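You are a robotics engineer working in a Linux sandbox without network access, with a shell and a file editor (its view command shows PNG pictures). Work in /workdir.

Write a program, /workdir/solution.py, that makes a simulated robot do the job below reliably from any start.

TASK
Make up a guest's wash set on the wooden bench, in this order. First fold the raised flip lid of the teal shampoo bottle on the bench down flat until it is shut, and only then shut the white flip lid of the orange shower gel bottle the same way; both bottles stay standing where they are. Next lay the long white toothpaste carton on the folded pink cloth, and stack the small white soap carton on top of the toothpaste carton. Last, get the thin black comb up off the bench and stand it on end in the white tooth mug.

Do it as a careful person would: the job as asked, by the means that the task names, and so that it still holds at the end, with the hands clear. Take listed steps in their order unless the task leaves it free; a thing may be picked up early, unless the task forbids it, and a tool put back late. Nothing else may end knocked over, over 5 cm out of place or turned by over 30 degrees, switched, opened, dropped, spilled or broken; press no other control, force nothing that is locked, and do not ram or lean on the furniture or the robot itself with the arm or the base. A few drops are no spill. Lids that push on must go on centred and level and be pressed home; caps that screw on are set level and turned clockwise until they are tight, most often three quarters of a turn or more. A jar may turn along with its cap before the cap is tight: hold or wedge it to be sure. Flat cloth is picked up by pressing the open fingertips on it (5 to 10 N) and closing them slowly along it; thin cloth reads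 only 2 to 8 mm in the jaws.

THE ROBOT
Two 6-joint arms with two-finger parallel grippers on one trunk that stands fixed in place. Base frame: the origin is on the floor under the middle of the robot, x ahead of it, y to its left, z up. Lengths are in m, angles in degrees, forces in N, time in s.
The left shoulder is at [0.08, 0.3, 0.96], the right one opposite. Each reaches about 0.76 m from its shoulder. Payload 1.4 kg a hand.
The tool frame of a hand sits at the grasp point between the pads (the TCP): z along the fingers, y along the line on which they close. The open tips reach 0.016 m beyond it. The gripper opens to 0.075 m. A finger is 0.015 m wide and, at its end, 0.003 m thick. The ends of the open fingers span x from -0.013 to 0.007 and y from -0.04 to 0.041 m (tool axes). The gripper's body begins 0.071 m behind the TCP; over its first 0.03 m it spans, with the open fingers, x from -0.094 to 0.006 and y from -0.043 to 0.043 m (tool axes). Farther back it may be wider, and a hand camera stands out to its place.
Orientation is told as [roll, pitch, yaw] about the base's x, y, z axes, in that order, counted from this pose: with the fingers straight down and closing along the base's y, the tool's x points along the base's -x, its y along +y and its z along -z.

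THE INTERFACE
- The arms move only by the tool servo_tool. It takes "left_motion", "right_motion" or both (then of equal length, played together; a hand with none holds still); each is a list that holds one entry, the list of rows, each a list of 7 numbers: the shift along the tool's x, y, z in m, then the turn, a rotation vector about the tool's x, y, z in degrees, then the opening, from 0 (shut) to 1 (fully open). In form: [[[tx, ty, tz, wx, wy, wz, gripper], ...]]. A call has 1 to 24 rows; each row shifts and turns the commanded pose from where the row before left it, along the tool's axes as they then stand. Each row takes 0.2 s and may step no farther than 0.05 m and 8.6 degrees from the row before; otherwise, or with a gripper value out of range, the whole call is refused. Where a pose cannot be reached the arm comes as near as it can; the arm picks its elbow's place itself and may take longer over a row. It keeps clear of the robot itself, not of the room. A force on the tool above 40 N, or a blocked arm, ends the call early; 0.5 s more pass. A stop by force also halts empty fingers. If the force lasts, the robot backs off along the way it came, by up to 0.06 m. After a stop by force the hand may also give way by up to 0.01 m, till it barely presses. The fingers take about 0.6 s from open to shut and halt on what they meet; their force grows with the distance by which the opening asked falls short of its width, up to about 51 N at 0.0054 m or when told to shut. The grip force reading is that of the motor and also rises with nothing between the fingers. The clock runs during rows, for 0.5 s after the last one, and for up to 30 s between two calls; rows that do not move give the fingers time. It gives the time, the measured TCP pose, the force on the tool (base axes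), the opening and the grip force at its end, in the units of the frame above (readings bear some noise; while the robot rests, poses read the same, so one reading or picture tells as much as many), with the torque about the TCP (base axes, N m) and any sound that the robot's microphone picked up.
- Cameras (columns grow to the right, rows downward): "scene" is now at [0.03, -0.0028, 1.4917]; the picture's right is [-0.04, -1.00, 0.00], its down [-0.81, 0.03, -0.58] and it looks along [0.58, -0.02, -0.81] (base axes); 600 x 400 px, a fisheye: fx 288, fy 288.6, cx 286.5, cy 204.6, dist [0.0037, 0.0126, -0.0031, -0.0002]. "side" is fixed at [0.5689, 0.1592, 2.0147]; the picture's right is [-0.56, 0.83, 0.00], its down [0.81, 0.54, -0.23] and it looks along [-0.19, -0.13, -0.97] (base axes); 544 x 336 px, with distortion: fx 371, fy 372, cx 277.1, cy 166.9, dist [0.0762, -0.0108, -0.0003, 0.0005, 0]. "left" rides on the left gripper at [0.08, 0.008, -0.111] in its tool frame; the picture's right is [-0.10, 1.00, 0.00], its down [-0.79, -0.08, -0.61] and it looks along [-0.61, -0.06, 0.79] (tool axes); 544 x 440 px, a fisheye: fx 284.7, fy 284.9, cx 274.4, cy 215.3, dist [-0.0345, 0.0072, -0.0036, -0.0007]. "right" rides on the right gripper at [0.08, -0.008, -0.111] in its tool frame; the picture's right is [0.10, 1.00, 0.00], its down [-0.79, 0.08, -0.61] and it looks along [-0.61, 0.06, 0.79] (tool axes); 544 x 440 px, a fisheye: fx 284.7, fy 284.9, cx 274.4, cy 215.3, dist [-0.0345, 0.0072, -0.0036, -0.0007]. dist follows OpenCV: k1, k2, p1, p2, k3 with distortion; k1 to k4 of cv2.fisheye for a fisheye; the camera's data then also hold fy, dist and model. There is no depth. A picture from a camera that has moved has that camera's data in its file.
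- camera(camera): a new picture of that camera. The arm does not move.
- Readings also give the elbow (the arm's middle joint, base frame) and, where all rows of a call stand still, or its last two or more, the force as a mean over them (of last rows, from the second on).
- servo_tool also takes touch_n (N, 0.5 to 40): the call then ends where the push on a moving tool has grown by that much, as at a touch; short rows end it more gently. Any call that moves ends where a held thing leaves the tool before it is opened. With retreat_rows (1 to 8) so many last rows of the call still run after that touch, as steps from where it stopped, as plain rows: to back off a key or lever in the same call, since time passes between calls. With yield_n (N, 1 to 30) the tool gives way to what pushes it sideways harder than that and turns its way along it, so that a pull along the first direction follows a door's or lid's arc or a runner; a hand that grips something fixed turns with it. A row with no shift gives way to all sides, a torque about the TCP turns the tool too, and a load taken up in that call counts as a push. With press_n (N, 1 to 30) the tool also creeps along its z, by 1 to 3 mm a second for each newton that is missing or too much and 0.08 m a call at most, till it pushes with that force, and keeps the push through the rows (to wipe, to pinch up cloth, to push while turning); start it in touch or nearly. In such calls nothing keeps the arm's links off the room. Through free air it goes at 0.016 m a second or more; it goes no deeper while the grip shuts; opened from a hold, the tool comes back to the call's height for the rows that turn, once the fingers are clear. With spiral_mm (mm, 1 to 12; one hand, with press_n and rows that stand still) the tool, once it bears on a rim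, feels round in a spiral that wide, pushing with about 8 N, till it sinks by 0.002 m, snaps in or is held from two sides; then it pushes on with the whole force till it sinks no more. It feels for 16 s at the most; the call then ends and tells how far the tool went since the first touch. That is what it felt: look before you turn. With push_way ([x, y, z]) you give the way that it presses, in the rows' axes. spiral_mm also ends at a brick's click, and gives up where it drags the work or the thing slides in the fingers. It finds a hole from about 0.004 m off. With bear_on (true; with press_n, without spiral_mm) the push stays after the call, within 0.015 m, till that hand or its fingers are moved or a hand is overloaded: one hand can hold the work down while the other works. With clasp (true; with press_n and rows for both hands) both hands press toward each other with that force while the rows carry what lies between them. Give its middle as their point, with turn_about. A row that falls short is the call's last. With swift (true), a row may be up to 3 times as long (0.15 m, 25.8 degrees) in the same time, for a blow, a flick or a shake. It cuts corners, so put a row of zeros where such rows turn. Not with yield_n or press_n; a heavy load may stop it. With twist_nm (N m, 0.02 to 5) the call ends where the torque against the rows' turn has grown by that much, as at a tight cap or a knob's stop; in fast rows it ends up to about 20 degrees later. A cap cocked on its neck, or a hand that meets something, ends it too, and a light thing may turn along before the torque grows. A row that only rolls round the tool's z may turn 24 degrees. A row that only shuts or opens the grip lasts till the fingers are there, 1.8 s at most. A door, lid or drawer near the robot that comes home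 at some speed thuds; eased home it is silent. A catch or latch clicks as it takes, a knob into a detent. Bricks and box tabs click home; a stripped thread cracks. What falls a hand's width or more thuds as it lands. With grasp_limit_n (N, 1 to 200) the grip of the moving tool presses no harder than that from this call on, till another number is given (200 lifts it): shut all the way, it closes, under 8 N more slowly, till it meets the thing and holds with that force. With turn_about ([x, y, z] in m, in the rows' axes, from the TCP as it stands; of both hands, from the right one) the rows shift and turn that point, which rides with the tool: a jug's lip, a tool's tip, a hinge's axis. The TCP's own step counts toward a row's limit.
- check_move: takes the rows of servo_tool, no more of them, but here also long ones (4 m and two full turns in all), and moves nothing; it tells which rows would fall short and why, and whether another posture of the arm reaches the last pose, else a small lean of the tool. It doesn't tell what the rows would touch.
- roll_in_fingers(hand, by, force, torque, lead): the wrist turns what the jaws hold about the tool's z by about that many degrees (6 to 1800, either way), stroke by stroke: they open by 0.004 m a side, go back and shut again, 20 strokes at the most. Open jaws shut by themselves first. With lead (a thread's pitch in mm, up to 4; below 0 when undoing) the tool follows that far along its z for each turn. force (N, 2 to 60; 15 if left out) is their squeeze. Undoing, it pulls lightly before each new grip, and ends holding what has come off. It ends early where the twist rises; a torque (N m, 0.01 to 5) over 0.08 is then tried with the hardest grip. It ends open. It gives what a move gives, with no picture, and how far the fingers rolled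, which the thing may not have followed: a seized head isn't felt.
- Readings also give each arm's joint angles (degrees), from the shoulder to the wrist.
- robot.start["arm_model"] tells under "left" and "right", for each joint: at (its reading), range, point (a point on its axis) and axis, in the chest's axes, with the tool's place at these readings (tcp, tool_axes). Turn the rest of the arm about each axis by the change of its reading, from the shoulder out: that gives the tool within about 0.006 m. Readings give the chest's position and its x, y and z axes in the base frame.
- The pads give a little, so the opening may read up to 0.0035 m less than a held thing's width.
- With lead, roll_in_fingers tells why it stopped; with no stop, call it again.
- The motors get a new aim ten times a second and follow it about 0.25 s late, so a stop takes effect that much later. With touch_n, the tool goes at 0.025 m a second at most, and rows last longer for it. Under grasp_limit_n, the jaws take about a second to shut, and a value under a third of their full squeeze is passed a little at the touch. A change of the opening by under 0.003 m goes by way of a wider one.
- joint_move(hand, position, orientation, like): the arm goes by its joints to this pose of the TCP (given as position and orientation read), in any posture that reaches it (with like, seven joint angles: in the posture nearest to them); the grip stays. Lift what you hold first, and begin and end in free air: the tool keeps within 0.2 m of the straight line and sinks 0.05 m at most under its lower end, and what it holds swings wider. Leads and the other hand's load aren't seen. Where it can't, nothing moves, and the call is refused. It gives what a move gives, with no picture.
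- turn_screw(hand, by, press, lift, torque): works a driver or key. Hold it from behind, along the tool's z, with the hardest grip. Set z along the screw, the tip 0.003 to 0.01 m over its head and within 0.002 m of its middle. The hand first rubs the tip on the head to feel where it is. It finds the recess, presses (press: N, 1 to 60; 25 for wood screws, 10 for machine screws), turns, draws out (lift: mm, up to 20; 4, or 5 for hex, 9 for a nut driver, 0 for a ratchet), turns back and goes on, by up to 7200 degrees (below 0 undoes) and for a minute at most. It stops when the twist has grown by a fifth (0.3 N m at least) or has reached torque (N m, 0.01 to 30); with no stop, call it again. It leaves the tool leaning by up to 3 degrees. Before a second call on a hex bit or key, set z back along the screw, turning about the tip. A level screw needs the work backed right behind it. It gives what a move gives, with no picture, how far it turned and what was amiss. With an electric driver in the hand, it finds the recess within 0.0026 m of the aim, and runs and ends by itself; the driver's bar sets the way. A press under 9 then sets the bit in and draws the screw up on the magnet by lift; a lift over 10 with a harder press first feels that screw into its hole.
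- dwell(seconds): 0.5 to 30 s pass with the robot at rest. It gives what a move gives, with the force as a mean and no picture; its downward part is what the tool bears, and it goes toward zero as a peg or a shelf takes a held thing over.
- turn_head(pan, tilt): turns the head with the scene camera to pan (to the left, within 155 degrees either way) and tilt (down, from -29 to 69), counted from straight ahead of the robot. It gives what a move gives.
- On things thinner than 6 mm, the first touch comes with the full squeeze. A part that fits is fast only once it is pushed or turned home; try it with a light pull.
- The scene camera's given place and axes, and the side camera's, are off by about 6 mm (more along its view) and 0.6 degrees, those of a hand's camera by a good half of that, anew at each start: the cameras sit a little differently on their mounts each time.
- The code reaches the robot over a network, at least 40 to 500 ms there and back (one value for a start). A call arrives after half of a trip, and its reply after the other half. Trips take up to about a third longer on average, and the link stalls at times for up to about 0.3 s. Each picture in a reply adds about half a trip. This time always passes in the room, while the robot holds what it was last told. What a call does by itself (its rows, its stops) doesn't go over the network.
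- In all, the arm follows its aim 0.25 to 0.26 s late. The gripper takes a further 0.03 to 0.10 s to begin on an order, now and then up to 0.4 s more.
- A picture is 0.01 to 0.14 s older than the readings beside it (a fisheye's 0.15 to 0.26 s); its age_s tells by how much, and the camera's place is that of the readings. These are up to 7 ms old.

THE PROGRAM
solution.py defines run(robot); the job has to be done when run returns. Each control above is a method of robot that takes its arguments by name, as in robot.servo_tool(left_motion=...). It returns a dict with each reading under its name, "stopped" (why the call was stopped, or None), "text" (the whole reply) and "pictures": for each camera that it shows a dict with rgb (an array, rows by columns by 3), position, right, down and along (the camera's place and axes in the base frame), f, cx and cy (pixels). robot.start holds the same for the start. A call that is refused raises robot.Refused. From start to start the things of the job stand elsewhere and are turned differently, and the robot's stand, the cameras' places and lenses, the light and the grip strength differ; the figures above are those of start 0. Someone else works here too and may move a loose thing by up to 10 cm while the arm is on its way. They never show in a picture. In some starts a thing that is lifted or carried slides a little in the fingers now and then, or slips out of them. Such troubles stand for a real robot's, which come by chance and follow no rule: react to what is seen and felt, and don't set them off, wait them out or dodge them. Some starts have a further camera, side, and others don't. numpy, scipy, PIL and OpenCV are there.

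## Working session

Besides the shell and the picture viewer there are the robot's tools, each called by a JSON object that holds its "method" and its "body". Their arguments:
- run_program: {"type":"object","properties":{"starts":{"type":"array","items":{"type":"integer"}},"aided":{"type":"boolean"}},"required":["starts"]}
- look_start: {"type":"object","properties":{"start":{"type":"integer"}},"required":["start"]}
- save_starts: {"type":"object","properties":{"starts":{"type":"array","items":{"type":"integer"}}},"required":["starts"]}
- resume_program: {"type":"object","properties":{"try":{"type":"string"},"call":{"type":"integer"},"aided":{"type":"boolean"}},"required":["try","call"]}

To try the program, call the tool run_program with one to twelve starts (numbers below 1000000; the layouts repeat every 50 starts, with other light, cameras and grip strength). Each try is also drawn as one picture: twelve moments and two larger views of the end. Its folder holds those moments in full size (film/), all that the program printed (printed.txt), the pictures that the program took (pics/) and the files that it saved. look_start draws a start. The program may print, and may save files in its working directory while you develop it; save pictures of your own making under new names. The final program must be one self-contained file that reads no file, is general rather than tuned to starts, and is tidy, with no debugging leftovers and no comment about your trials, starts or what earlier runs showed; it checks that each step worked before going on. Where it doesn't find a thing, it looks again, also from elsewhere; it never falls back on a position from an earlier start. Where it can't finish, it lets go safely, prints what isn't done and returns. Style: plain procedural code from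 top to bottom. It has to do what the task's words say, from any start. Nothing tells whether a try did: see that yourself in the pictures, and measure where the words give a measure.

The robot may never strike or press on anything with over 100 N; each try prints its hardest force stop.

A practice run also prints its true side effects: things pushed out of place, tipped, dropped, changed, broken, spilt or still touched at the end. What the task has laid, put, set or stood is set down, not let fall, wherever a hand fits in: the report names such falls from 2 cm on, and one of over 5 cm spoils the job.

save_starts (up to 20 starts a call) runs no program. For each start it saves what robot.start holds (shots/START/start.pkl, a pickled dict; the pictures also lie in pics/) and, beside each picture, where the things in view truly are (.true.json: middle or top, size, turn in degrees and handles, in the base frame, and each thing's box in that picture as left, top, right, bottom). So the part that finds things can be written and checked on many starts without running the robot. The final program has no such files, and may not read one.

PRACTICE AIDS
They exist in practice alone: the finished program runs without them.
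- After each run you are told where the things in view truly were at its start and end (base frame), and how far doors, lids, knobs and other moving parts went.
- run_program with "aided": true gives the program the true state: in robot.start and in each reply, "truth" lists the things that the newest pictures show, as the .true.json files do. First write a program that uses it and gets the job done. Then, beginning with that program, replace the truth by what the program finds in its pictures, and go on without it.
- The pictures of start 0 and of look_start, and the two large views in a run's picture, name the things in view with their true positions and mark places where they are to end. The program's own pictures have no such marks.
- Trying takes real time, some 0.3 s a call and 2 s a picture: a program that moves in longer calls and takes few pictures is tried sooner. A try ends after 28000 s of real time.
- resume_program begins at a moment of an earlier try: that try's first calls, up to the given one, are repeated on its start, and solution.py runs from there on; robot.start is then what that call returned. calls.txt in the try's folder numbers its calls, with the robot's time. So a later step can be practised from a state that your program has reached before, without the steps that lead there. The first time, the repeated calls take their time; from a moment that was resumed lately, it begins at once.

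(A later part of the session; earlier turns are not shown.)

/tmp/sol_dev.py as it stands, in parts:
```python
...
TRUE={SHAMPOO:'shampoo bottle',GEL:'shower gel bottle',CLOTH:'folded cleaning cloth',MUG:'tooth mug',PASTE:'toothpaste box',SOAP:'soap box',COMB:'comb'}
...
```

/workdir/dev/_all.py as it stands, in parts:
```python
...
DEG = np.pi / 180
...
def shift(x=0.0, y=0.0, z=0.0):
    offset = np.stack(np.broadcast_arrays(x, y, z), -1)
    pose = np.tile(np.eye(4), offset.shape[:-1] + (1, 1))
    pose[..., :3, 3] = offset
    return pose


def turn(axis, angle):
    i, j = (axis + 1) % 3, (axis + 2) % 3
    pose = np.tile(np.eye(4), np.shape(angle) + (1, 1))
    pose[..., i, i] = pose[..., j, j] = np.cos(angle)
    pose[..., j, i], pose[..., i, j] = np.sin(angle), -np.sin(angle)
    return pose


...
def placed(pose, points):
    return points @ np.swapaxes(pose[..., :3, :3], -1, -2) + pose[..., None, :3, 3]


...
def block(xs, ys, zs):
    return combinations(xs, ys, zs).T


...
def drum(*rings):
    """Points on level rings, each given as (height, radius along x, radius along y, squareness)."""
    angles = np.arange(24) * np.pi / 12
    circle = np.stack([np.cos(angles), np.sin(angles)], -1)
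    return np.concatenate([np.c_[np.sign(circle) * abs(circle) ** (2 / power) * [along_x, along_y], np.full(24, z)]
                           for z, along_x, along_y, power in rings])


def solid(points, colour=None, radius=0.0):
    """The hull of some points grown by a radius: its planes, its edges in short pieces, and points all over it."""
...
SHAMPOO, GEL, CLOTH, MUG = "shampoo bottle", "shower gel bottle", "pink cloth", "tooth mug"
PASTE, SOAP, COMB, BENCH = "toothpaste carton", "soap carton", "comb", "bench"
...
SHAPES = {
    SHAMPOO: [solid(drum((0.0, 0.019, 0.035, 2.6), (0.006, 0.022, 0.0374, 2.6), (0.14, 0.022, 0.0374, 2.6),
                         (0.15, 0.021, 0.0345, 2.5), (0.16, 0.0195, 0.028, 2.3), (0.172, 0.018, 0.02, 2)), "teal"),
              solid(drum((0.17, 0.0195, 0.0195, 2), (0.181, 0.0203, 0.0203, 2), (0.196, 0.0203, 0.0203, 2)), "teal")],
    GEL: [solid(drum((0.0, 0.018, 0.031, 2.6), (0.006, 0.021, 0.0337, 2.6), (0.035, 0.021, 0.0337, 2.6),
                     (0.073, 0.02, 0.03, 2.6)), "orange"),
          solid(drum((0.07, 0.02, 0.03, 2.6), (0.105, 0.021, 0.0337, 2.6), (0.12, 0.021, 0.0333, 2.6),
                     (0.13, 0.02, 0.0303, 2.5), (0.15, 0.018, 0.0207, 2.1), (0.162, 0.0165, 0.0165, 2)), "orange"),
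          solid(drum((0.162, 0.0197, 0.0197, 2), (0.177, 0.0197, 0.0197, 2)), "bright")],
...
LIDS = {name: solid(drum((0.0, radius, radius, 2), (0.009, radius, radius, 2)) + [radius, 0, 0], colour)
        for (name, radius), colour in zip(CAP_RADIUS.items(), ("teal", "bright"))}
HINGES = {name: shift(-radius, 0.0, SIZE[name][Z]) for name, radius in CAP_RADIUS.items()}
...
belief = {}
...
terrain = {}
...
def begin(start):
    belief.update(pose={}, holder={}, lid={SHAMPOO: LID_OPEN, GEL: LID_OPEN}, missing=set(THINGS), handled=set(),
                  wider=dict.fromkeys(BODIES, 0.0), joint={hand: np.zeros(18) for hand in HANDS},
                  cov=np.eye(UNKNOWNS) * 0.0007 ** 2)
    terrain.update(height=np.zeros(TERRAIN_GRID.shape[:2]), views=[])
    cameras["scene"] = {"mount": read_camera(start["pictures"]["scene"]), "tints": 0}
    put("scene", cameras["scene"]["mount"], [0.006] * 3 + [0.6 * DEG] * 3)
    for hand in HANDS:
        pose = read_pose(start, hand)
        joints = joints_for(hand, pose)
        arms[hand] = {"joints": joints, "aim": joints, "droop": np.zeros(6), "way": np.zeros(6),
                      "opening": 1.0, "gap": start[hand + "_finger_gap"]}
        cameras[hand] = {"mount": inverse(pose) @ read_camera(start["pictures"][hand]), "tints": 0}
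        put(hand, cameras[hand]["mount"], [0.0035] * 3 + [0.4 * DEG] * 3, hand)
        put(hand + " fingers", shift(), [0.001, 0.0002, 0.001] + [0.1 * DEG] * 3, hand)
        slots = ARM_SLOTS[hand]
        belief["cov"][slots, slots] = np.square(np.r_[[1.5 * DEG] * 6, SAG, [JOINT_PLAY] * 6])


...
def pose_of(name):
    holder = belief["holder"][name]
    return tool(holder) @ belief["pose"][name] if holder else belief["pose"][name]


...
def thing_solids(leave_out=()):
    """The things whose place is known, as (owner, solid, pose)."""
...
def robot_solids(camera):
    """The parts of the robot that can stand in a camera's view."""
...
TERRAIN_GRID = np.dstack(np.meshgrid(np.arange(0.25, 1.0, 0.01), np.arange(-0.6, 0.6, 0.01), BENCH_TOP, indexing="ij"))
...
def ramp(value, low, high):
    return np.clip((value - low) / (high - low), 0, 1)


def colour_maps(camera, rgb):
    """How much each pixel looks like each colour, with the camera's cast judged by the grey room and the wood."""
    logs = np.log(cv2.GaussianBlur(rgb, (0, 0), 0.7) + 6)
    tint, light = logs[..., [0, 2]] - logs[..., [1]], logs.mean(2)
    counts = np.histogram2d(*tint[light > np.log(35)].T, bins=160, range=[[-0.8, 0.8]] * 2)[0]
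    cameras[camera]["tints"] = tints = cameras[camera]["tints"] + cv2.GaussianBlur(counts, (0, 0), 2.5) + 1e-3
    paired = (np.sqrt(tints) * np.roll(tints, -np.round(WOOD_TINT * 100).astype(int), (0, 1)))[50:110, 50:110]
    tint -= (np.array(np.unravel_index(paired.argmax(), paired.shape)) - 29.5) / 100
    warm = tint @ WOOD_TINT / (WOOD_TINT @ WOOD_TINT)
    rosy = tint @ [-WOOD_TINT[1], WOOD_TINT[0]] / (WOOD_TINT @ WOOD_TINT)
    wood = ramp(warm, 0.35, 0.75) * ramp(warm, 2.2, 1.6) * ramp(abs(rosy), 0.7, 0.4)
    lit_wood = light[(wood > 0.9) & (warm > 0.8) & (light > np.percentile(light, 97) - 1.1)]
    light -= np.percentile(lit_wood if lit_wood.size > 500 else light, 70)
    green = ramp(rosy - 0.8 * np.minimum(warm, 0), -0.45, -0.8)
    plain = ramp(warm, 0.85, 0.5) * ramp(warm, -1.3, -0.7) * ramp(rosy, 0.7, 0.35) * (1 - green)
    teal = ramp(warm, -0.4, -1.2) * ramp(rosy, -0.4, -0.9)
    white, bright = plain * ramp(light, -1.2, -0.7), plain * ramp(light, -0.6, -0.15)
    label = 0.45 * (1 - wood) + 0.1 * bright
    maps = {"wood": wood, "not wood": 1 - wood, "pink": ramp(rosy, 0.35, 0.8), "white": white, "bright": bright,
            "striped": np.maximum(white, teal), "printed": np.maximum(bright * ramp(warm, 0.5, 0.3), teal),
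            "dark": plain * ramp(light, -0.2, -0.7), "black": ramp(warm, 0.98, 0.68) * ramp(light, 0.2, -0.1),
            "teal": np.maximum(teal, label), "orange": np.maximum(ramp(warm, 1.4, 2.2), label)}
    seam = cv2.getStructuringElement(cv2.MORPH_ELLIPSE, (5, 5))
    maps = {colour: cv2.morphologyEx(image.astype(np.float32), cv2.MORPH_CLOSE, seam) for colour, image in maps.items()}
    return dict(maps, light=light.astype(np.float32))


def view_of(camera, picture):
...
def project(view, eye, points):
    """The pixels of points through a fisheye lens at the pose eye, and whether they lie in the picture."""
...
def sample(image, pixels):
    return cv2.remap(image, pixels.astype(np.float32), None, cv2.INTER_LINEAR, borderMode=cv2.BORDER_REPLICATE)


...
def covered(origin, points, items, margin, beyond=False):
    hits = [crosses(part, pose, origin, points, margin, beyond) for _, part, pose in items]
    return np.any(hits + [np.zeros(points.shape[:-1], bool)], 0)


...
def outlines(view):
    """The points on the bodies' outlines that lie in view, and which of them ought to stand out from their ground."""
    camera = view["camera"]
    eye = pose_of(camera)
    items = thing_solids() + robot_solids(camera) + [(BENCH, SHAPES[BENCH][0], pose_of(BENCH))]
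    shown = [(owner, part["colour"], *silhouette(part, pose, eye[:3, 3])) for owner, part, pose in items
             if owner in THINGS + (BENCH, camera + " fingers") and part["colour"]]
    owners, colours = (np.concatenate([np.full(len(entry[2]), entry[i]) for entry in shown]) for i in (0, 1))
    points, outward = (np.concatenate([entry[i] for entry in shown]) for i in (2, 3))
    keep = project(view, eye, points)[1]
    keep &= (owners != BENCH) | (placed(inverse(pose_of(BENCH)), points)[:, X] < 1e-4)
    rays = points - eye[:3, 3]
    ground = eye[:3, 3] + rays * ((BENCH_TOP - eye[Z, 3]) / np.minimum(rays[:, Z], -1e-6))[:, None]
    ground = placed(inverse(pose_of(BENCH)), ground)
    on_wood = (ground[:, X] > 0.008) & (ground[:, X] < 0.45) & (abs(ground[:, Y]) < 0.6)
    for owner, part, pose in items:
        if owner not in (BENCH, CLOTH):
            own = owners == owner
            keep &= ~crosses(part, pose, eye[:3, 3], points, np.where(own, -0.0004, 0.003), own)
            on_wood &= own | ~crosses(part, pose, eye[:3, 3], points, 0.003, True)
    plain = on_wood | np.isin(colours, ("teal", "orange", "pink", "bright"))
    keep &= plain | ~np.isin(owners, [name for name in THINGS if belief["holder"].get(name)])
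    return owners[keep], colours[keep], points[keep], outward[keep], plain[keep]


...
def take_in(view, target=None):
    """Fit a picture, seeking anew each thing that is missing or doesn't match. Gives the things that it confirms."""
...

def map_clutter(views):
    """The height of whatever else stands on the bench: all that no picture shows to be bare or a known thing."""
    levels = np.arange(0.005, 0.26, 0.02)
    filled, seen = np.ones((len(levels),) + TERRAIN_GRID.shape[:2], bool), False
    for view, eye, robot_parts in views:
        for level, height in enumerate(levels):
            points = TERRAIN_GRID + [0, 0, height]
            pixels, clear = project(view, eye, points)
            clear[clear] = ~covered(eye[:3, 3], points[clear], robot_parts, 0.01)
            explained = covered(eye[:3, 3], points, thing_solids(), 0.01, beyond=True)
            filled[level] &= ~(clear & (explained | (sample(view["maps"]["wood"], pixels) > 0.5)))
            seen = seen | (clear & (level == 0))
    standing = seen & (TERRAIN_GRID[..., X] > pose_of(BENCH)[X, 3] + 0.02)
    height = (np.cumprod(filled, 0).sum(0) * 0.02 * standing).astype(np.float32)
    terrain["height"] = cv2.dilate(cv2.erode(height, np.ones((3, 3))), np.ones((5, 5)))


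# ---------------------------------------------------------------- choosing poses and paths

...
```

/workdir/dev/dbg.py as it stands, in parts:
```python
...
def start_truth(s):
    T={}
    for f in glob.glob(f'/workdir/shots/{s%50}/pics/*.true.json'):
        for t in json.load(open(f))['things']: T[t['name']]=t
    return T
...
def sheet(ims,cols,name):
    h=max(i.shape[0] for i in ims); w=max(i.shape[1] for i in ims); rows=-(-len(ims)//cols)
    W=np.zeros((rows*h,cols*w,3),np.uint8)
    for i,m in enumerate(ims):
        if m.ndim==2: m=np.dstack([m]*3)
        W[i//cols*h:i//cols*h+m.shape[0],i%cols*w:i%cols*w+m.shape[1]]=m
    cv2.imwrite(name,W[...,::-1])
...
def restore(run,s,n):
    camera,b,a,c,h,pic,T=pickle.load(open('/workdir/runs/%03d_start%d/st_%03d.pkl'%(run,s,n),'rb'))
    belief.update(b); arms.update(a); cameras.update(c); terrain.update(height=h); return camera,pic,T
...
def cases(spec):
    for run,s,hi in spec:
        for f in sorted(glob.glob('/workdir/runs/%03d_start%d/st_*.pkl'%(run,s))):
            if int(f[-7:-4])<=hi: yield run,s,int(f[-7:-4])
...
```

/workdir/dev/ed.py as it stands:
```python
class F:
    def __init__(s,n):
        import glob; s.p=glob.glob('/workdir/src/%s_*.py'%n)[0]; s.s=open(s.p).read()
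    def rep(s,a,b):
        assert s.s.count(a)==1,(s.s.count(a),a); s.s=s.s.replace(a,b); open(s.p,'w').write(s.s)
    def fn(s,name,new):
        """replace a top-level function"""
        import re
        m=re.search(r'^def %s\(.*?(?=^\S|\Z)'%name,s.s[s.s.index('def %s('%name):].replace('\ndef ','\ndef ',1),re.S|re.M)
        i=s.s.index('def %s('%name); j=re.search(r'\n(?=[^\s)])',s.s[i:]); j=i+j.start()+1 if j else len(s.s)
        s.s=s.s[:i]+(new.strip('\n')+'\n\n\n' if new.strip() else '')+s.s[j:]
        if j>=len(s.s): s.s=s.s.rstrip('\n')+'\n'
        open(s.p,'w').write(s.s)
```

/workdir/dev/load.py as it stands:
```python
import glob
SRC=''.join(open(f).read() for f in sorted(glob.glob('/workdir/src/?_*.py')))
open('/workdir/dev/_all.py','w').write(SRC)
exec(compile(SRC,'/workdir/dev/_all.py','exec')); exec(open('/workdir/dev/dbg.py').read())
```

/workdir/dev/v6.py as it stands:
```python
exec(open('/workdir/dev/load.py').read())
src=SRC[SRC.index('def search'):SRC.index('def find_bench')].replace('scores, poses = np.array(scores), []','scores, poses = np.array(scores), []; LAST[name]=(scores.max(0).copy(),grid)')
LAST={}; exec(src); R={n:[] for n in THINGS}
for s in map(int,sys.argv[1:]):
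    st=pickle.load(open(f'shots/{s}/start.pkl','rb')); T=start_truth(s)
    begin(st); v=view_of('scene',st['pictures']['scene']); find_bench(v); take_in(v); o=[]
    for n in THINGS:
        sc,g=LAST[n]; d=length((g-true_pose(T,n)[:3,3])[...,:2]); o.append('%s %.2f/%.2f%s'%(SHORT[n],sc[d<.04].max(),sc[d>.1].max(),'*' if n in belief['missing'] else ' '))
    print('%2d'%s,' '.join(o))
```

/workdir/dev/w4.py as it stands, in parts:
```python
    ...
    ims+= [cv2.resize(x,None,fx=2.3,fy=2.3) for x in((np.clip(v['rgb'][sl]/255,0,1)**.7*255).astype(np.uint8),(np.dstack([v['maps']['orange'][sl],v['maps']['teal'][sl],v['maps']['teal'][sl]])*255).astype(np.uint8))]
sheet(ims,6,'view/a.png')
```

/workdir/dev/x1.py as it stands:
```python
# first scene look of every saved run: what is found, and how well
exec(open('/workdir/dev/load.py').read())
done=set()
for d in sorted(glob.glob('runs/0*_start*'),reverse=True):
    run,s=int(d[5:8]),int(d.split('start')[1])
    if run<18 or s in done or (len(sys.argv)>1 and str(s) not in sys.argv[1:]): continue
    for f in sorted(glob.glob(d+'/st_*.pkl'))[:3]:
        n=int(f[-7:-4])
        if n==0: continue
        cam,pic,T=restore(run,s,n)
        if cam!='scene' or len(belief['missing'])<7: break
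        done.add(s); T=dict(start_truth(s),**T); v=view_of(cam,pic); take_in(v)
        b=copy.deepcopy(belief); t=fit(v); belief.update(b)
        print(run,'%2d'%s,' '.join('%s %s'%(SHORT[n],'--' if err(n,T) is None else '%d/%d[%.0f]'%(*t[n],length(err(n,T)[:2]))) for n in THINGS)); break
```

```bash
cd /workdir && export OPENBLAS_NUM_THREADS=1 && sed -i "s/v=view_of(cam,pic); take_in(v)/v=view_of(cam,pic); BENCH in belief['pose'] or find_bench(v); take_in(v)/" dev/x1.py && python - <<'E'
exec(open('/workdir/dev/ed.py').read())
a=F('a')
a.rep('''    SHAMPOO: [solid(drum((0.0, 0.019, 0.035, 2.6), (0.006, 0.022, 0.0374, 2.6), (0.14, 0.022, 0.0374, 2.6),
                         (0.15, 0.021, 0.0345, 2.5), (0.16, 0.0195, 0.028, 2.3), (0.172, 0.018, 0.02, 2)), "teal"),
''','''    SHAMPOO: [solid(drum((0.0, 0.019, 0.035, 2.6), (0.006, 0.022, 0.0374, 2.6), (0.14, 0.022, 0.0374, 2.6),
                         (0.15, 0.021, 0.0345, 2.5), (0.16, 0.0195, 0.028, 2.3), (0.172, 0.018, 0.02, 2)), "teal or label"),
''')
a.rep('''(0.073, 0.02, 0.03, 2.6)), "orange"),''','''(0.073, 0.02, 0.03, 2.6)), "orange or label"),''')
a.rep('''(0.162, 0.0165, 0.0165, 2)), "orange"),''','''(0.162, 0.0165, 0.0165, 2)), "orange or label"),''')
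a.rep('''("teal", "bright"))}''','''("teal or shade", "bright"))}''')
a.rep('''(0.196, 0.0203, 0.0203, 2)), "teal")],''','''(0.196, 0.0203, 0.0203, 2)), "teal or shade")],''')
c=F('c')
c.rep('''            "teal": np.maximum(teal, label), "orange": np.maximum(ramp(warm, 1.4, 2.2), label)}''',
'''            "teal": teal, "teal or label": np.maximum(teal, label), "teal or shade": np.maximum(teal, shade),
            "orange": orange, "orange or label": np.maximum(orange, label)}''')
c.rep('''    teal = ramp(warm, -0.4, -1.2) * ramp(rosy, -0.4, -0.9)
''','''    teal, orange = ramp(warm, -0.4, -1.2) * ramp(rosy, -0.4, -0.9), ramp(warm, 1.4, 2.2)
''')
c.rep('''    label = 0.45 * (1 - wood) + 0.1 * bright
''','''    label, shade = 0.45 * (1 - wood) + 0.1 * bright, 0.5 * (1 - wood) * (1 - bright)
''')
c.rep('''np.isin(colours, ("teal", "orange", "pink", "bright"))''','''np.isin(owners, (SHAMPOO, GEL, CLOTH))''')
E
python dev/x1.py > /tmp/x1_new.txt; cut -c1-60 /tmp/x1_new.txt | paste - <(cut -c1-60 /tmp/x1_old.txt)
```

```text
23 39 teal 59/60[2] oran 57/64[2] clot 35/38[7] mug -- comb 	23 39 teal -- oran 57/64[2] clot 35/38[6] mug -- comb 27/29[
23 38 teal 56/61[3] oran 53/68[3] clot 33/35[4] mug 34/36[7]	23 38 teal 58/59[3] oran 54/70[2] clot 33/35[2] mug 34/36[5]
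23 37 teal 56/58[25] oran 59/66[24] clot 36/38[24] mug 34/36	23 37 teal 54/58[25] oran 60/67[23] clot 36/38[23] mug 34/36
23 34 teal 54/57[11] oran 56/65[8] clot 37/38[7] mug 34/36[1	23 34 teal 53/58[12] oran 57/65[10] clot 37/38[9] mug 34/36[
23 33 teal 52/57[9] oran 60/66[8] clot 36/38[8] mug 35/36[11	23 33 teal 56/57[8] oran 60/66[7] clot 36/38[8] mug 34/36[8]
23 32 teal 57/58[7] oran 57/66[6] clot 35/38[9] mug 24/24[12	23 32 teal 46/58[7] oran 57/67[6] clot 35/38[9] mug 24/24[12
23 30 teal 58/59[11] oran 56/65[10] clot 35/36[9] mug 33/36[	23 30 teal 54/59[13] oran 59/66[12] clot 35/36[11] mug 33/36
23 29 teal 54/56[6] oran 55/65[5] clot 36/38[6] mug -- comb 	23 29 teal 50/57[7] oran 56/65[5] clot 28/31[7] mug -- comb 
22 28 teal 52/57[20] oran 61/66[20] clot 35/38[23] mug 36/36	22 28 teal 55/57[20] oran 63/67[20] clot 35/38[21] mug 36/36
22 27 teal 58/59[10] oran 55/62[10] clot 35/38[14] mug -- co	22 27 teal 49/59[10] oran 53/63[10] clot 35/38[13] mug -- co
22 23 teal 60/60[4] oran 58/66[4] clot 37/38[5] mug -- comb 	22 23 teal 52/61[4] oran 59/66[4] clot 37/38[5] mug -- comb 
22 19 teal 56/59[5] oran 53/65[3] clot 29/31[7] mug 36/36[12	22 19 teal 54/58[6] oran 54/65[5] clot 30/31[6] mug 36/36[13
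22 18 teal 56/58[10] oran 56/65[9] clot 37/38[8] mug 34/36[1	22 18 teal 53/58[11] oran 58/68[9] clot 37/38[8] mug 34/36[1
22 14 teal 55/56[16] oran 53/63[14] clot 37/38[18] mug 36/36	22 14 teal 53/56[17] oran 52/62[16] clot 37/38[20] mug 36/36
22 13 teal 57/58[13] oran 59/67[12] clot 36/38[15] mug 35/36	22 13 teal 55/59[13] oran 55/63[12] clot 36/38[14] mug 35/36
22 10 teal 56/59[6] oran 59/64[6] clot 36/38[8] mug 31/36[15	22 10 teal 57/59[7] oran 58/64[5] clot 36/38[7] mug 31/36[15
21  4 teal 55/61[7] oran 65/69[6] clot 36/38[7] mug -- comb 	21  4 teal 56/62[8] oran 65/69[6] clot 36/38[8] mug -- comb 
21 36 teal 59/60[1] oran 54/62[3] clot 35/38[4] mug -- comb 	21 36 teal 56/60[2] oran 54/63[3] clot 35/38[4] mug -- comb 
21 35 teal 51/57[12] oran 60/68[14] clot 36/37[25] mug 36/36	21 35 teal 56/57[13] oran 60/68[13] clot 35/37[24] mug 36/36
21 31 teal 59/60[11] oran 54/64[10] clot 28/31[12] mug -- co	21 31 teal 56/60[11] oran 54/64[10] clot 28/31[12] mug -- co
21 22 teal 60/61[12] oran 57/66[14] clot 34/38[12] mug 34/36	21 22 teal 55/61[12] oran 57/66[14] clot 34/38[14] mug 34/36
20  6 teal 57/59[15] oran 58/66[13] clot 38/38[17] mug 22/22	
20 26 teal 54/57[14] oran 64/67[14] clot 35/37[22] mug 36/36	
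20 25 teal 57/59[6] oran 55/66[6] clot 28/31[10] mug 33/36[5	
20 20 teal 52/55[20] oran 62/70[18] clot 28/31[16] mug 32/34	
20 15 teal 50/57[9] oran 61/66[7] clot 36/37[3] mug 36/36[15	
18  8 teal 56/57[12] oran 59/67[9] clot 36/38[9] mug 36/36[1	
18  7 teal 61/61[6] oran 50/60[5] clot 36/38[5] mug 34/36[10	
18 21 teal 60/63[12] oran 59/64[11] clot 36/38[13] mug 34/36	
18 17 teal 52/57[7] oran 57/65[6] clot 35/38[10] mug 35/36[1	
18 16 teal 60/60[3] oran 54/63[4] clot 34/38[4] mug 35/36[5]	
18 11 teal 51/57[6] oran 60/67[7] clot 34/37[11] mug 35/36[1	
18  1 teal 57/61[21] oran 48/68[23] clot 37/37[31] mug 33/36	
```

```bash
cd /workdir && export OPENBLAS_NUM_THREADS=1 && python - <<'E'
s=open('dev/v6.py').read()
s=s.replace(""".replace('scores, poses = np.array(scores), []','scores, poses = np.array(scores), []; LAST[name]=(scores.max(0).copy(),grid)')""",""".replace('< 0.57), []','< 0.57), []; LAST[name]=(scores.max(0).copy(),grid)')""")
open('dev/v6.py','w').write(s)
E
(python dev/v6.py $(seq 0 19) > /tmp/a1 &  python dev/v6.py $(seq 20 39) > /tmp/a2; wait); cat /tmp/a1 /tmp/a2
```

```text
 0 teal 0.84/0.31  oran 0.76/0.34  clot 0.71/0.23  mug 0.89/0.33  comb 0.81/0.51  past 0.20/0.43* soap 0.78/0.34 
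 1 teal 0.79/0.28  oran 0.67/0.41  clot 0.93/0.33  mug 0.12/0.47* comb 0.58/0.48  past 0.53/0.42  soap 0.86/0.34 
 2 teal 0.81/0.31  oran 0.73/0.35  clot 0.95/0.24  mug 0.75/0.37  comb 0.79/0.47  past 0.33/0.41* soap 0.85/0.38 
 3 teal 0.81/0.32  oran 0.69/0.35  clot 0.95/0.25  mug 0.12/0.36* comb 0.74/0.47  past 0.18/0.40* soap 0.84/0.34 
 4 teal 0.79/0.34  oran 0.73/0.34  clot 0.96/0.28  mug 0.25/0.49* comb 0.43/0.49* past 0.74/0.41  soap 0.86/0.37 
 5 teal 0.88/0.30  oran 0.79/0.36  clot 0.95/0.23  mug 0.77/0.36  comb 0.74/0.54  past 0.17/0.35* soap 0.52/0.35*
 6 teal 0.85/0.26  oran 0.80/0.38  clot 0.95/0.28  mug 0.48/0.35  comb 0.73/0.47  past 0.26/0.40* soap 0.84/0.34 
 7 teal 0.83/0.27  oran 0.78/0.34  clot 0.90/0.29  mug 0.59/0.36  comb 0.84/0.50  past 0.16/0.42* soap 0.97/0.34 
 8 teal 0.85/0.29  oran 0.77/0.35  clot 0.95/0.28  mug 0.71/0.35  comb 0.73/0.48  past 0.22/0.40* soap 0.85/0.34 
 9 teal 0.85/0.32  oran 0.77/0.33  clot 0.96/0.25  mug 0.12/0.56* comb 0.74/0.52  past 0.72/0.40  soap 0.86/0.36 
10 teal 0.81/0.31  oran 0.82/0.38  clot 0.96/0.29  mug 0.11/0.33* comb 0.72/0.49  past 0.23/0.42* soap 0.74/0.38 
11 teal 0.81/0.58  oran 0.73/0.38  clot 0.92/0.22  mug 0.39/0.42* comb 0.80/0.48  past 0.25/0.44* soap 0.81/0.50 
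12 teal 0.83/0.32  oran 0.77/0.35  clot 0.93/0.29  mug 0.06/0.34* comb 0.72/0.47  past 0.29/0.41* soap 0.86/0.58 
13 teal 0.84/0.29  oran 0.78/0.33  clot 0.91/0.28  mug 0.44/0.34* comb 0.86/0.48  past 0.20/0.50* soap 0.85/0.55 
14 teal 0.87/0.37  oran 0.76/0.36  clot 0.47/0.23* mug 0.58/0.32* comb 0.82/0.54  past 0.27/0.65* soap 0.70/0.52 
15 teal 0.81/0.27  oran 0.64/0.38  clot 0.94/0.22  mug 0.12/0.37* comb 0.76/0.43  past 0.26/0.40* soap 0.84/0.34 
16 teal 0.83/0.26  oran 0.78/0.34  clot 0.92/0.27  mug 0.13/0.40* comb 0.78/0.50  past 0.32/0.41* soap 0.91/0.35 
17 teal 0.89/0.34  oran 0.80/0.32  clot 0.84/0.23  mug 0.82/0.35  comb 0.76/0.53  past 0.28/0.46* soap 0.80/0.34 
18 teal 0.87/0.29  oran 0.76/0.34  clot 0.94/0.29  mug 0.46/0.61  comb 0.87/0.48  past 0.23/0.40* soap 0.90/0.36 
19 teal 0.85/0.29  oran 0.78/0.36  clot 0.92/0.28  mug 0.41/0.36* comb 0.78/0.48  past 0.22/0.61* soap 0.86/0.49 
20 teal 0.82/0.31  oran 0.74/0.34  clot 0.94/0.24  mug 0.68/0.40  comb 0.70/0.52  past 0.71/0.40* soap 0.84/0.59 
21 teal 0.80/0.35  oran 0.77/0.34  clot 0.94/0.29  mug 0.49/0.32* comb 0.71/0.49* past 0.25/0.41* soap 0.82/0.53 
22 teal 0.85/0.36  oran 0.78/0.35  clot 0.93/0.25  mug 0.54/0.35* comb 0.87/0.49  past 0.23/0.38* soap 0.67/0.42 
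23 teal 0.87/0.30  oran 0.75/0.36  clot 0.96/0.29  mug 0.39/0.36* comb 0.80/0.49  past 0.24/0.40* soap 0.83/0.43 
24 teal 0.81/0.36  oran 0.65/0.37  clot 0.93/0.22  mug 0.56/0.35* comb 0.74/0.46  past 0.45/0.69* soap 0.86/0.73 
25 teal 0.85/0.27  oran 0.78/0.36  clot 0.94/0.29  mug 0.48/0.36  comb 0.70/0.50  past 0.27/0.40* soap 0.84/0.34 
26 teal 0.81/0.32  oran 0.78/0.38  clot 0.92/0.25  mug 0.69/0.36  comb 0.66/0.48  past 0.15/0.41* soap 0.86/0.35 
27 teal 0.82/0.40  oran 0.73/0.36  clot 0.95/0.28  mug 0.46/0.34  comb 0.76/0.48  past 0.21/0.47* soap 0.85/0.34 
28 teal 0.81/0.26  oran 0.72/0.37  clot 0.95/0.25  mug 0.23/0.35* comb 0.81/0.47  past 0.22/0.40* soap 0.84/0.35 
29 teal 0.84/0.36  oran 0.76/0.33  clot 0.74/0.28  mug 0.72/0.34  comb 0.80/0.48  past 0.13/0.46* soap 0.72/0.34 
30 teal 0.80/0.31  oran 0.72/0.33  clot 0.96/0.28  mug 0.73/0.34* comb 0.73/0.49* past 0.17/0.58* soap 0.86/0.65 
31 teal 0.81/0.31  oran 0.76/0.33  clot 0.91/0.27  mug 0.35/0.34* comb 0.79/0.47  past 0.19/0.40* soap 0.85/0.45 
32 teal 0.84/0.29  oran 0.75/0.35  clot 0.95/0.27  mug 0.48/0.35  comb 0.86/0.48  past 0.40/0.41* soap 0.85/0.51 
33 teal 0.82/0.30  oran 0.76/0.35  clot 0.96/0.24  mug 0.51/0.37  comb 0.71/0.53  past 0.23/0.40* soap 0.83/0.34 
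34 teal 0.80/0.31  oran 0.72/0.33  clot 0.96/0.29  mug 0.24/0.39* comb 0.87/0.46  past 0.14/0.35* soap 0.50/0.35*
35 teal 0.78/0.28  oran 0.70/0.39  clot 0.95/0.22  mug 0.31/0.31* comb 0.82/0.45  past 0.18/0.46* soap 0.96/0.36 
36 teal 0.81/0.32  oran 0.77/0.33  clot 0.96/0.27  mug 0.29/0.36* comb 0.67/0.48  past 0.18/0.41* soap 0.86/0.38 
37 teal 0.88/0.26  oran 0.77/0.38  clot 0.93/0.30  mug 0.25/0.38* comb 0.78/0.49  past 0.31/0.42* soap 0.83/0.41 
38 teal 0.81/0.33  oran 0.78/0.36  clot 0.95/0.25  mug 0.11/0.48* comb 0.66/0.49  past 0.44/0.41* soap 0.86/0.69 
39 teal 0.81/0.30  oran 0.81/0.33  clot 0.95/0.25  mug 0.32/0.36* comb 0.65/0.48  past 0.24/0.41* soap 0.85/0.37 
```

```bash
cd /workdir && export OPENBLAS_NUM_THREADS=1 && cat > dev/x2.py <<'E'
# clutter maps, old and new, from the saved survey looks.  args: run:start ...
exec(open('/workdir/dev/load.py').read())
def map_new(views):
    levels = np.arange(0.005, 0.26, 0.02)
    bare, strange = np.zeros((2, len(levels)) + TERRAIN_GRID.shape[:2], bool)
    for view, eye, robot_parts in views:
        for level, height in enumerate(levels):
            points = TERRAIN_GRID + [0, 0, height]
            pixels, clear = project(view, eye, points)
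            clear[clear] = ~covered(eye[:3, 3], points[clear], robot_parts, 0.01)
            clear[clear] = ~covered(eye[:3, 3], points[clear], thing_solids(), 0.01, beyond=True)
            wood = sample(view["maps"]["wood"], pixels) > 0.5
            bare[level] |= clear & wood
            strange[level] |= clear & ~wood
    standing = np.cumprod(~bare, 0) & strange[0] & (TERRAIN_GRID[..., X] > pose_of(BENCH)[X, 3] + 0.02)
    height = ((standing & strange) * (levels + 0.015)[:, None, None]).max(0).astype(np.float32)
    terrain["height"] = cv2.dilate(cv2.erode(height, np.ones((3, 3))), np.ones((5, 5)))
def draw(T,label):
    h=terrain['height']; S=4
    im=cv2.applyColorMap((np.clip(h/0.26,0,1)*255).astype(np.uint8),cv2.COLORMAP_TURBO)[...,::-1].copy(); im[h==0]=40
    im=cv2.resize(im[::-1,::-1],None,fx=S,fy=S,interpolation=0); H,W=im.shape[:2]
    def px(p): return np.c_[W-(p[:,1]+.605)*100*S,H-(p[:,0]-.245)*100*S].astype(np.int32)
    for nme,t in T.items():
        if 'centre' in t and 'size' in t and t['size'][0]<.5:
            P=placed(shift(*t['centre'])@turn(Z,t.get('yaw',0)*DEG),block((-.5,.5),(-.5,.5),(0,))[[0,1,3,2]]*t['size']); cv2.polylines(im,[px(P)],True,(255,255,255) if nme in TRUE.values() else (255,120,255),1)
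            if nme not in TRUE.values(): cv2.putText(im,'%d'%round((t['centre'][2]-.85)*200),tuple(px(P).mean(0).astype(int)),0,.35,(255,255,255))
    cv2.putText(im,label,(4,H-4),0,.45,(255,255,0)); return im[60:]
ims=[]
for a in sys.argv[1:]:
    run,s=map(int,a.split(':')); views=[]; T=start_truth(s)
    end=[int(l.split()[0]) for l in open('runs/%03d_start%d/out.txt'%(run,s)) if '# shut_lid' in l][0]
    for f in sorted(glob.glob('runs/%03d_start%d/st_*.pkl'%(run,s))):
        n=int(f[-7:-4])
        if 0<n<=end and len(views)<7:
            cam,pic,_=restore(run,s,n); v=view_of(cam,pic); take_in(v); views.append((v,pose_of(cam),robot_solids(cam)))
    if (run,s)==(23,39): belief['pose'].pop(SHAMPOO)
    map_clutter(views); ims.append(draw(T,'%d old'%s)); map_new(views); ims.append(draw(T,'%d new'%s))
    map_new(views[:1]); ims.append(draw(T,'%d new, one view'%s))
sheet(ims,3,'view/a.png')
E
python dev/x2.py 23:39 21:4 21:31 23:29 22:14
```

```text
(no output)
```

View /workdir/view/a.png

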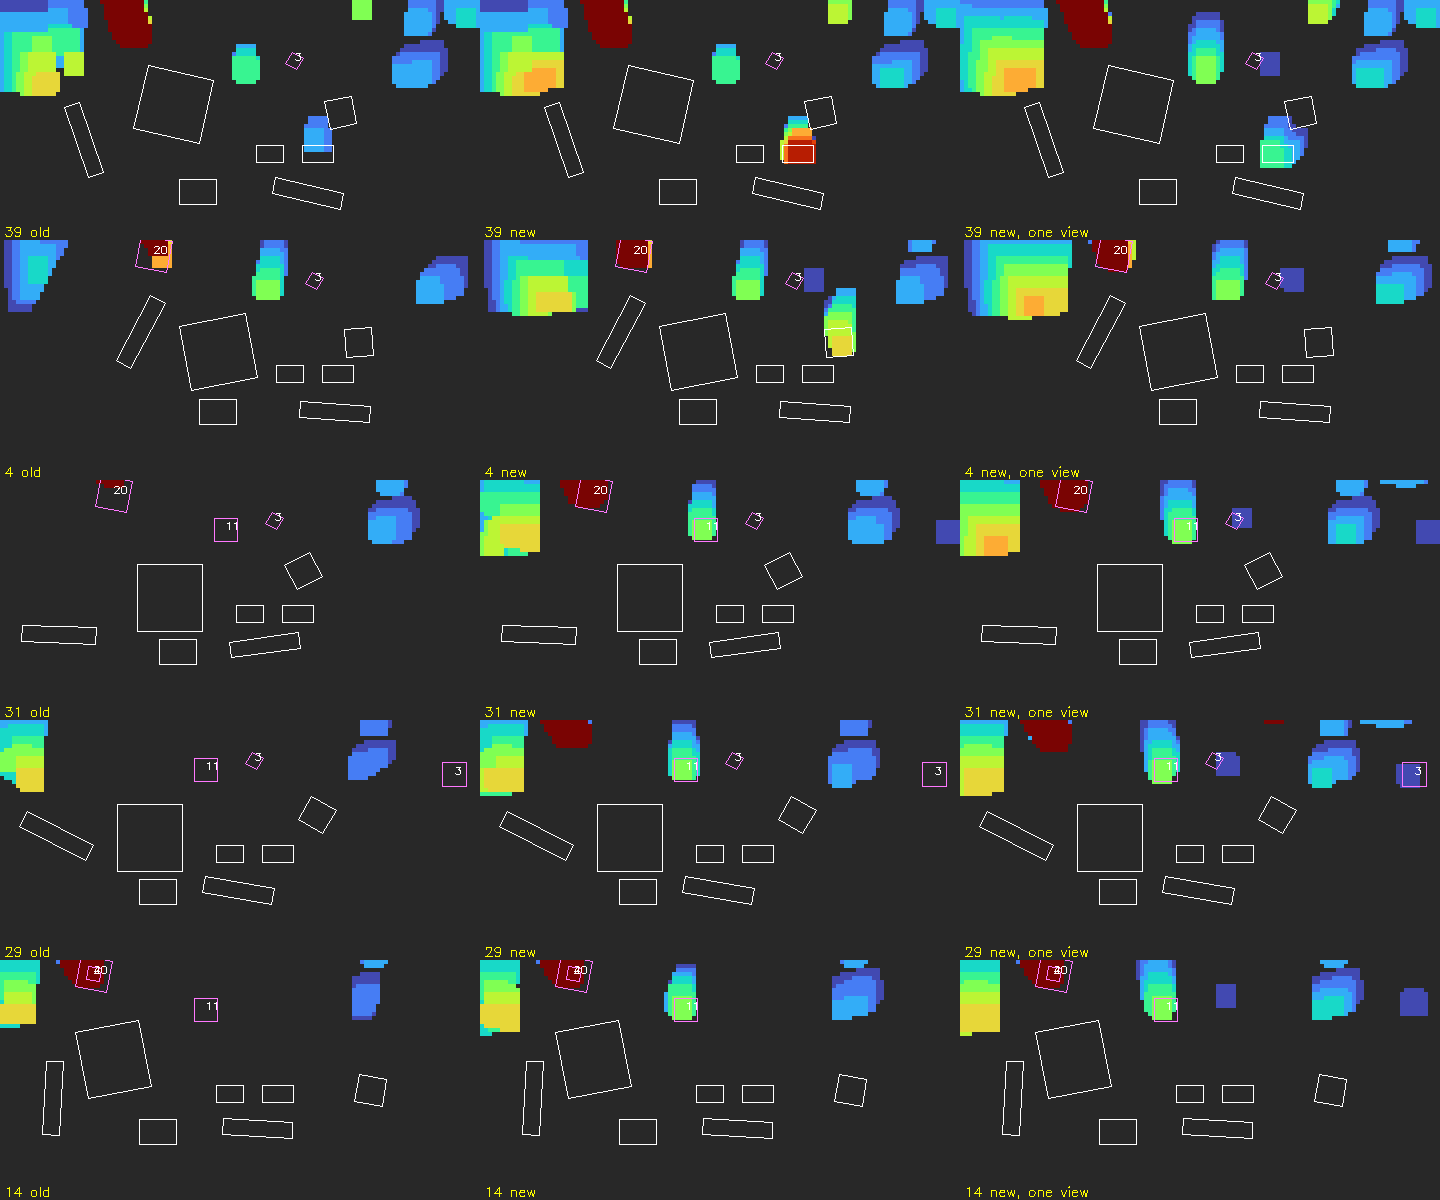

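```bash
cd /workdir && export OPENBLAS_NUM_THREADS=1 && python - <<'E'
exec(open('/workdir/dev/ed.py').read())
c=F('c')
c.fn('map_clutter','''
def map_clutter(views):
    """The height of whatever else stands on the bench: what looks like neither wood nor a known thing from any side."""
    levels = np.arange(0.005, 0.26, 0.02)
    bare, strange = np.zeros((2, len(levels)) + TERRAIN_GRID.shape[:2], bool)
    for view, eye, robot_parts in views:
        for level, height in enumerate(levels):
            points = TERRAIN_GRID + [0, 0, height]
            pixels, clear = project(view, eye, points)
            clear[clear] = ~covered(eye[:3, 3], points[clear], robot_parts, 0.01)
            clear[clear] = ~covered(eye[:3, 3], points[clear], thing_solids(), 0.01, beyond=True)
            wood = sample(view["maps"]["wood"], pixels) > 0.5
            bare[level] |= clear & wood
            strange[level] |= clear & ~wood
    standing = np.cumprod(~bare, 0) & strange & strange[0] & (TERRAIN_GRID[..., X] > pose_of(BENCH)[X, 3] + 0.02)
    height = (standing * (levels + 0.015)[:, None, None]).max(0).astype(np.float32)
    terrain["height"] = cv2.dilate(cv2.erode(height, np.ones((3, 3))), np.ones((5, 5)))
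''')
F('b').rep('terrain.update(height=np.zeros(TERRAIN_GRID.shape[:2]), views=[])','terrain["height"] = np.zeros(TERRAIN_GRID.shape[:2])')
s=open('dev/x2.py').read()
s=s.replace("""    map_clutter(views); ims.append(draw(T,'%d old'%s)); map_new(views); ims.append(draw(T,'%d new'%s))
    map_new(views[:1]); ims.append(draw(T,'%d new, one view'%s))""","""    map_clutter(views); ims.append(draw(T,'%d'%s))""").replace("    if (run,s)==(23,39): belief['pose'].pop(SHAMPOO)\n","")
open('dev/x2.py','w').write(s)
E
python dev/x2.py 21:22 21:35 21:36 22:10 22:13 22:18 22:19 22:23 22:27 22:28 23:30 23:32 23:33 23:34 23:37 23:38 20:6 20:25
```

```text
Traceback (most recent call last):
  File "/workdir/dev/x2.py", line 35, in <module>
    cam,pic,_=restore(run,s,n); v=view_of(cam,pic); take_in(v); views.append((v,pose_of(cam),robot_solids(cam)))
                                                    ~~~~~~~^^^
  File "/workdir/dev/_all.py", line 654, in take_in
    tally = fit(view)
  File "/workdir/dev/_all.py", line 548, in fit
    owners, colours, points, outward, plain = outlines(view)
                                              ~~~~~~~~^^^^^^
  File "/workdir/dev/_all.py", line 500, in outlines
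    items = thing_solids() + robot_solids(camera) + [(BENCH, SHAPES[BENCH][0], pose_of(BENCH))]
                                                                               ~~~~~~~^^^^^^^
  File "/workdir/dev/_all.py", line 300, in pose_of
    holder = belief["holder"][name]
             ~~~~~~~~~~~~~~~~^^^^^^
KeyError: 'bench'
```

View /workdir/view/a.png

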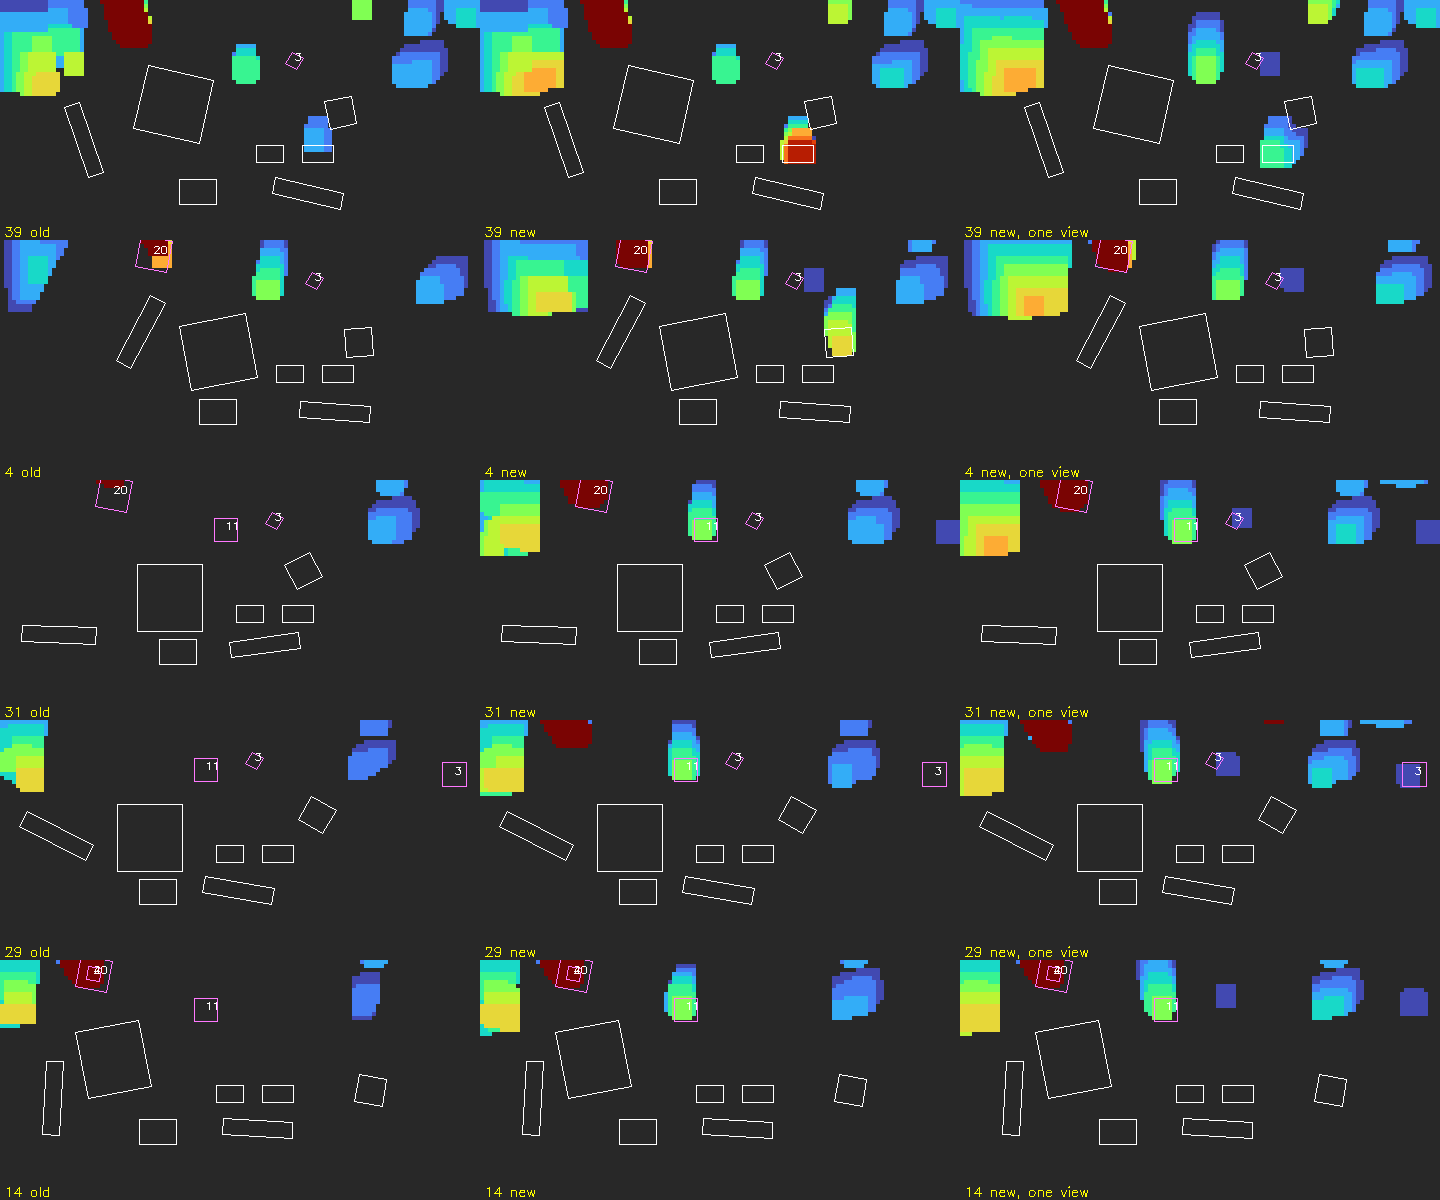

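```bash
cd /workdir && export OPENBLAS_NUM_THREADS=1 && python dev/x2.py 21:35 21:36 22:10 22:13 22:18 22:19 22:23 22:27 22:28 23:30 23:32 23:33 23:34 23:37 23:38
```

```text
(no output)
```

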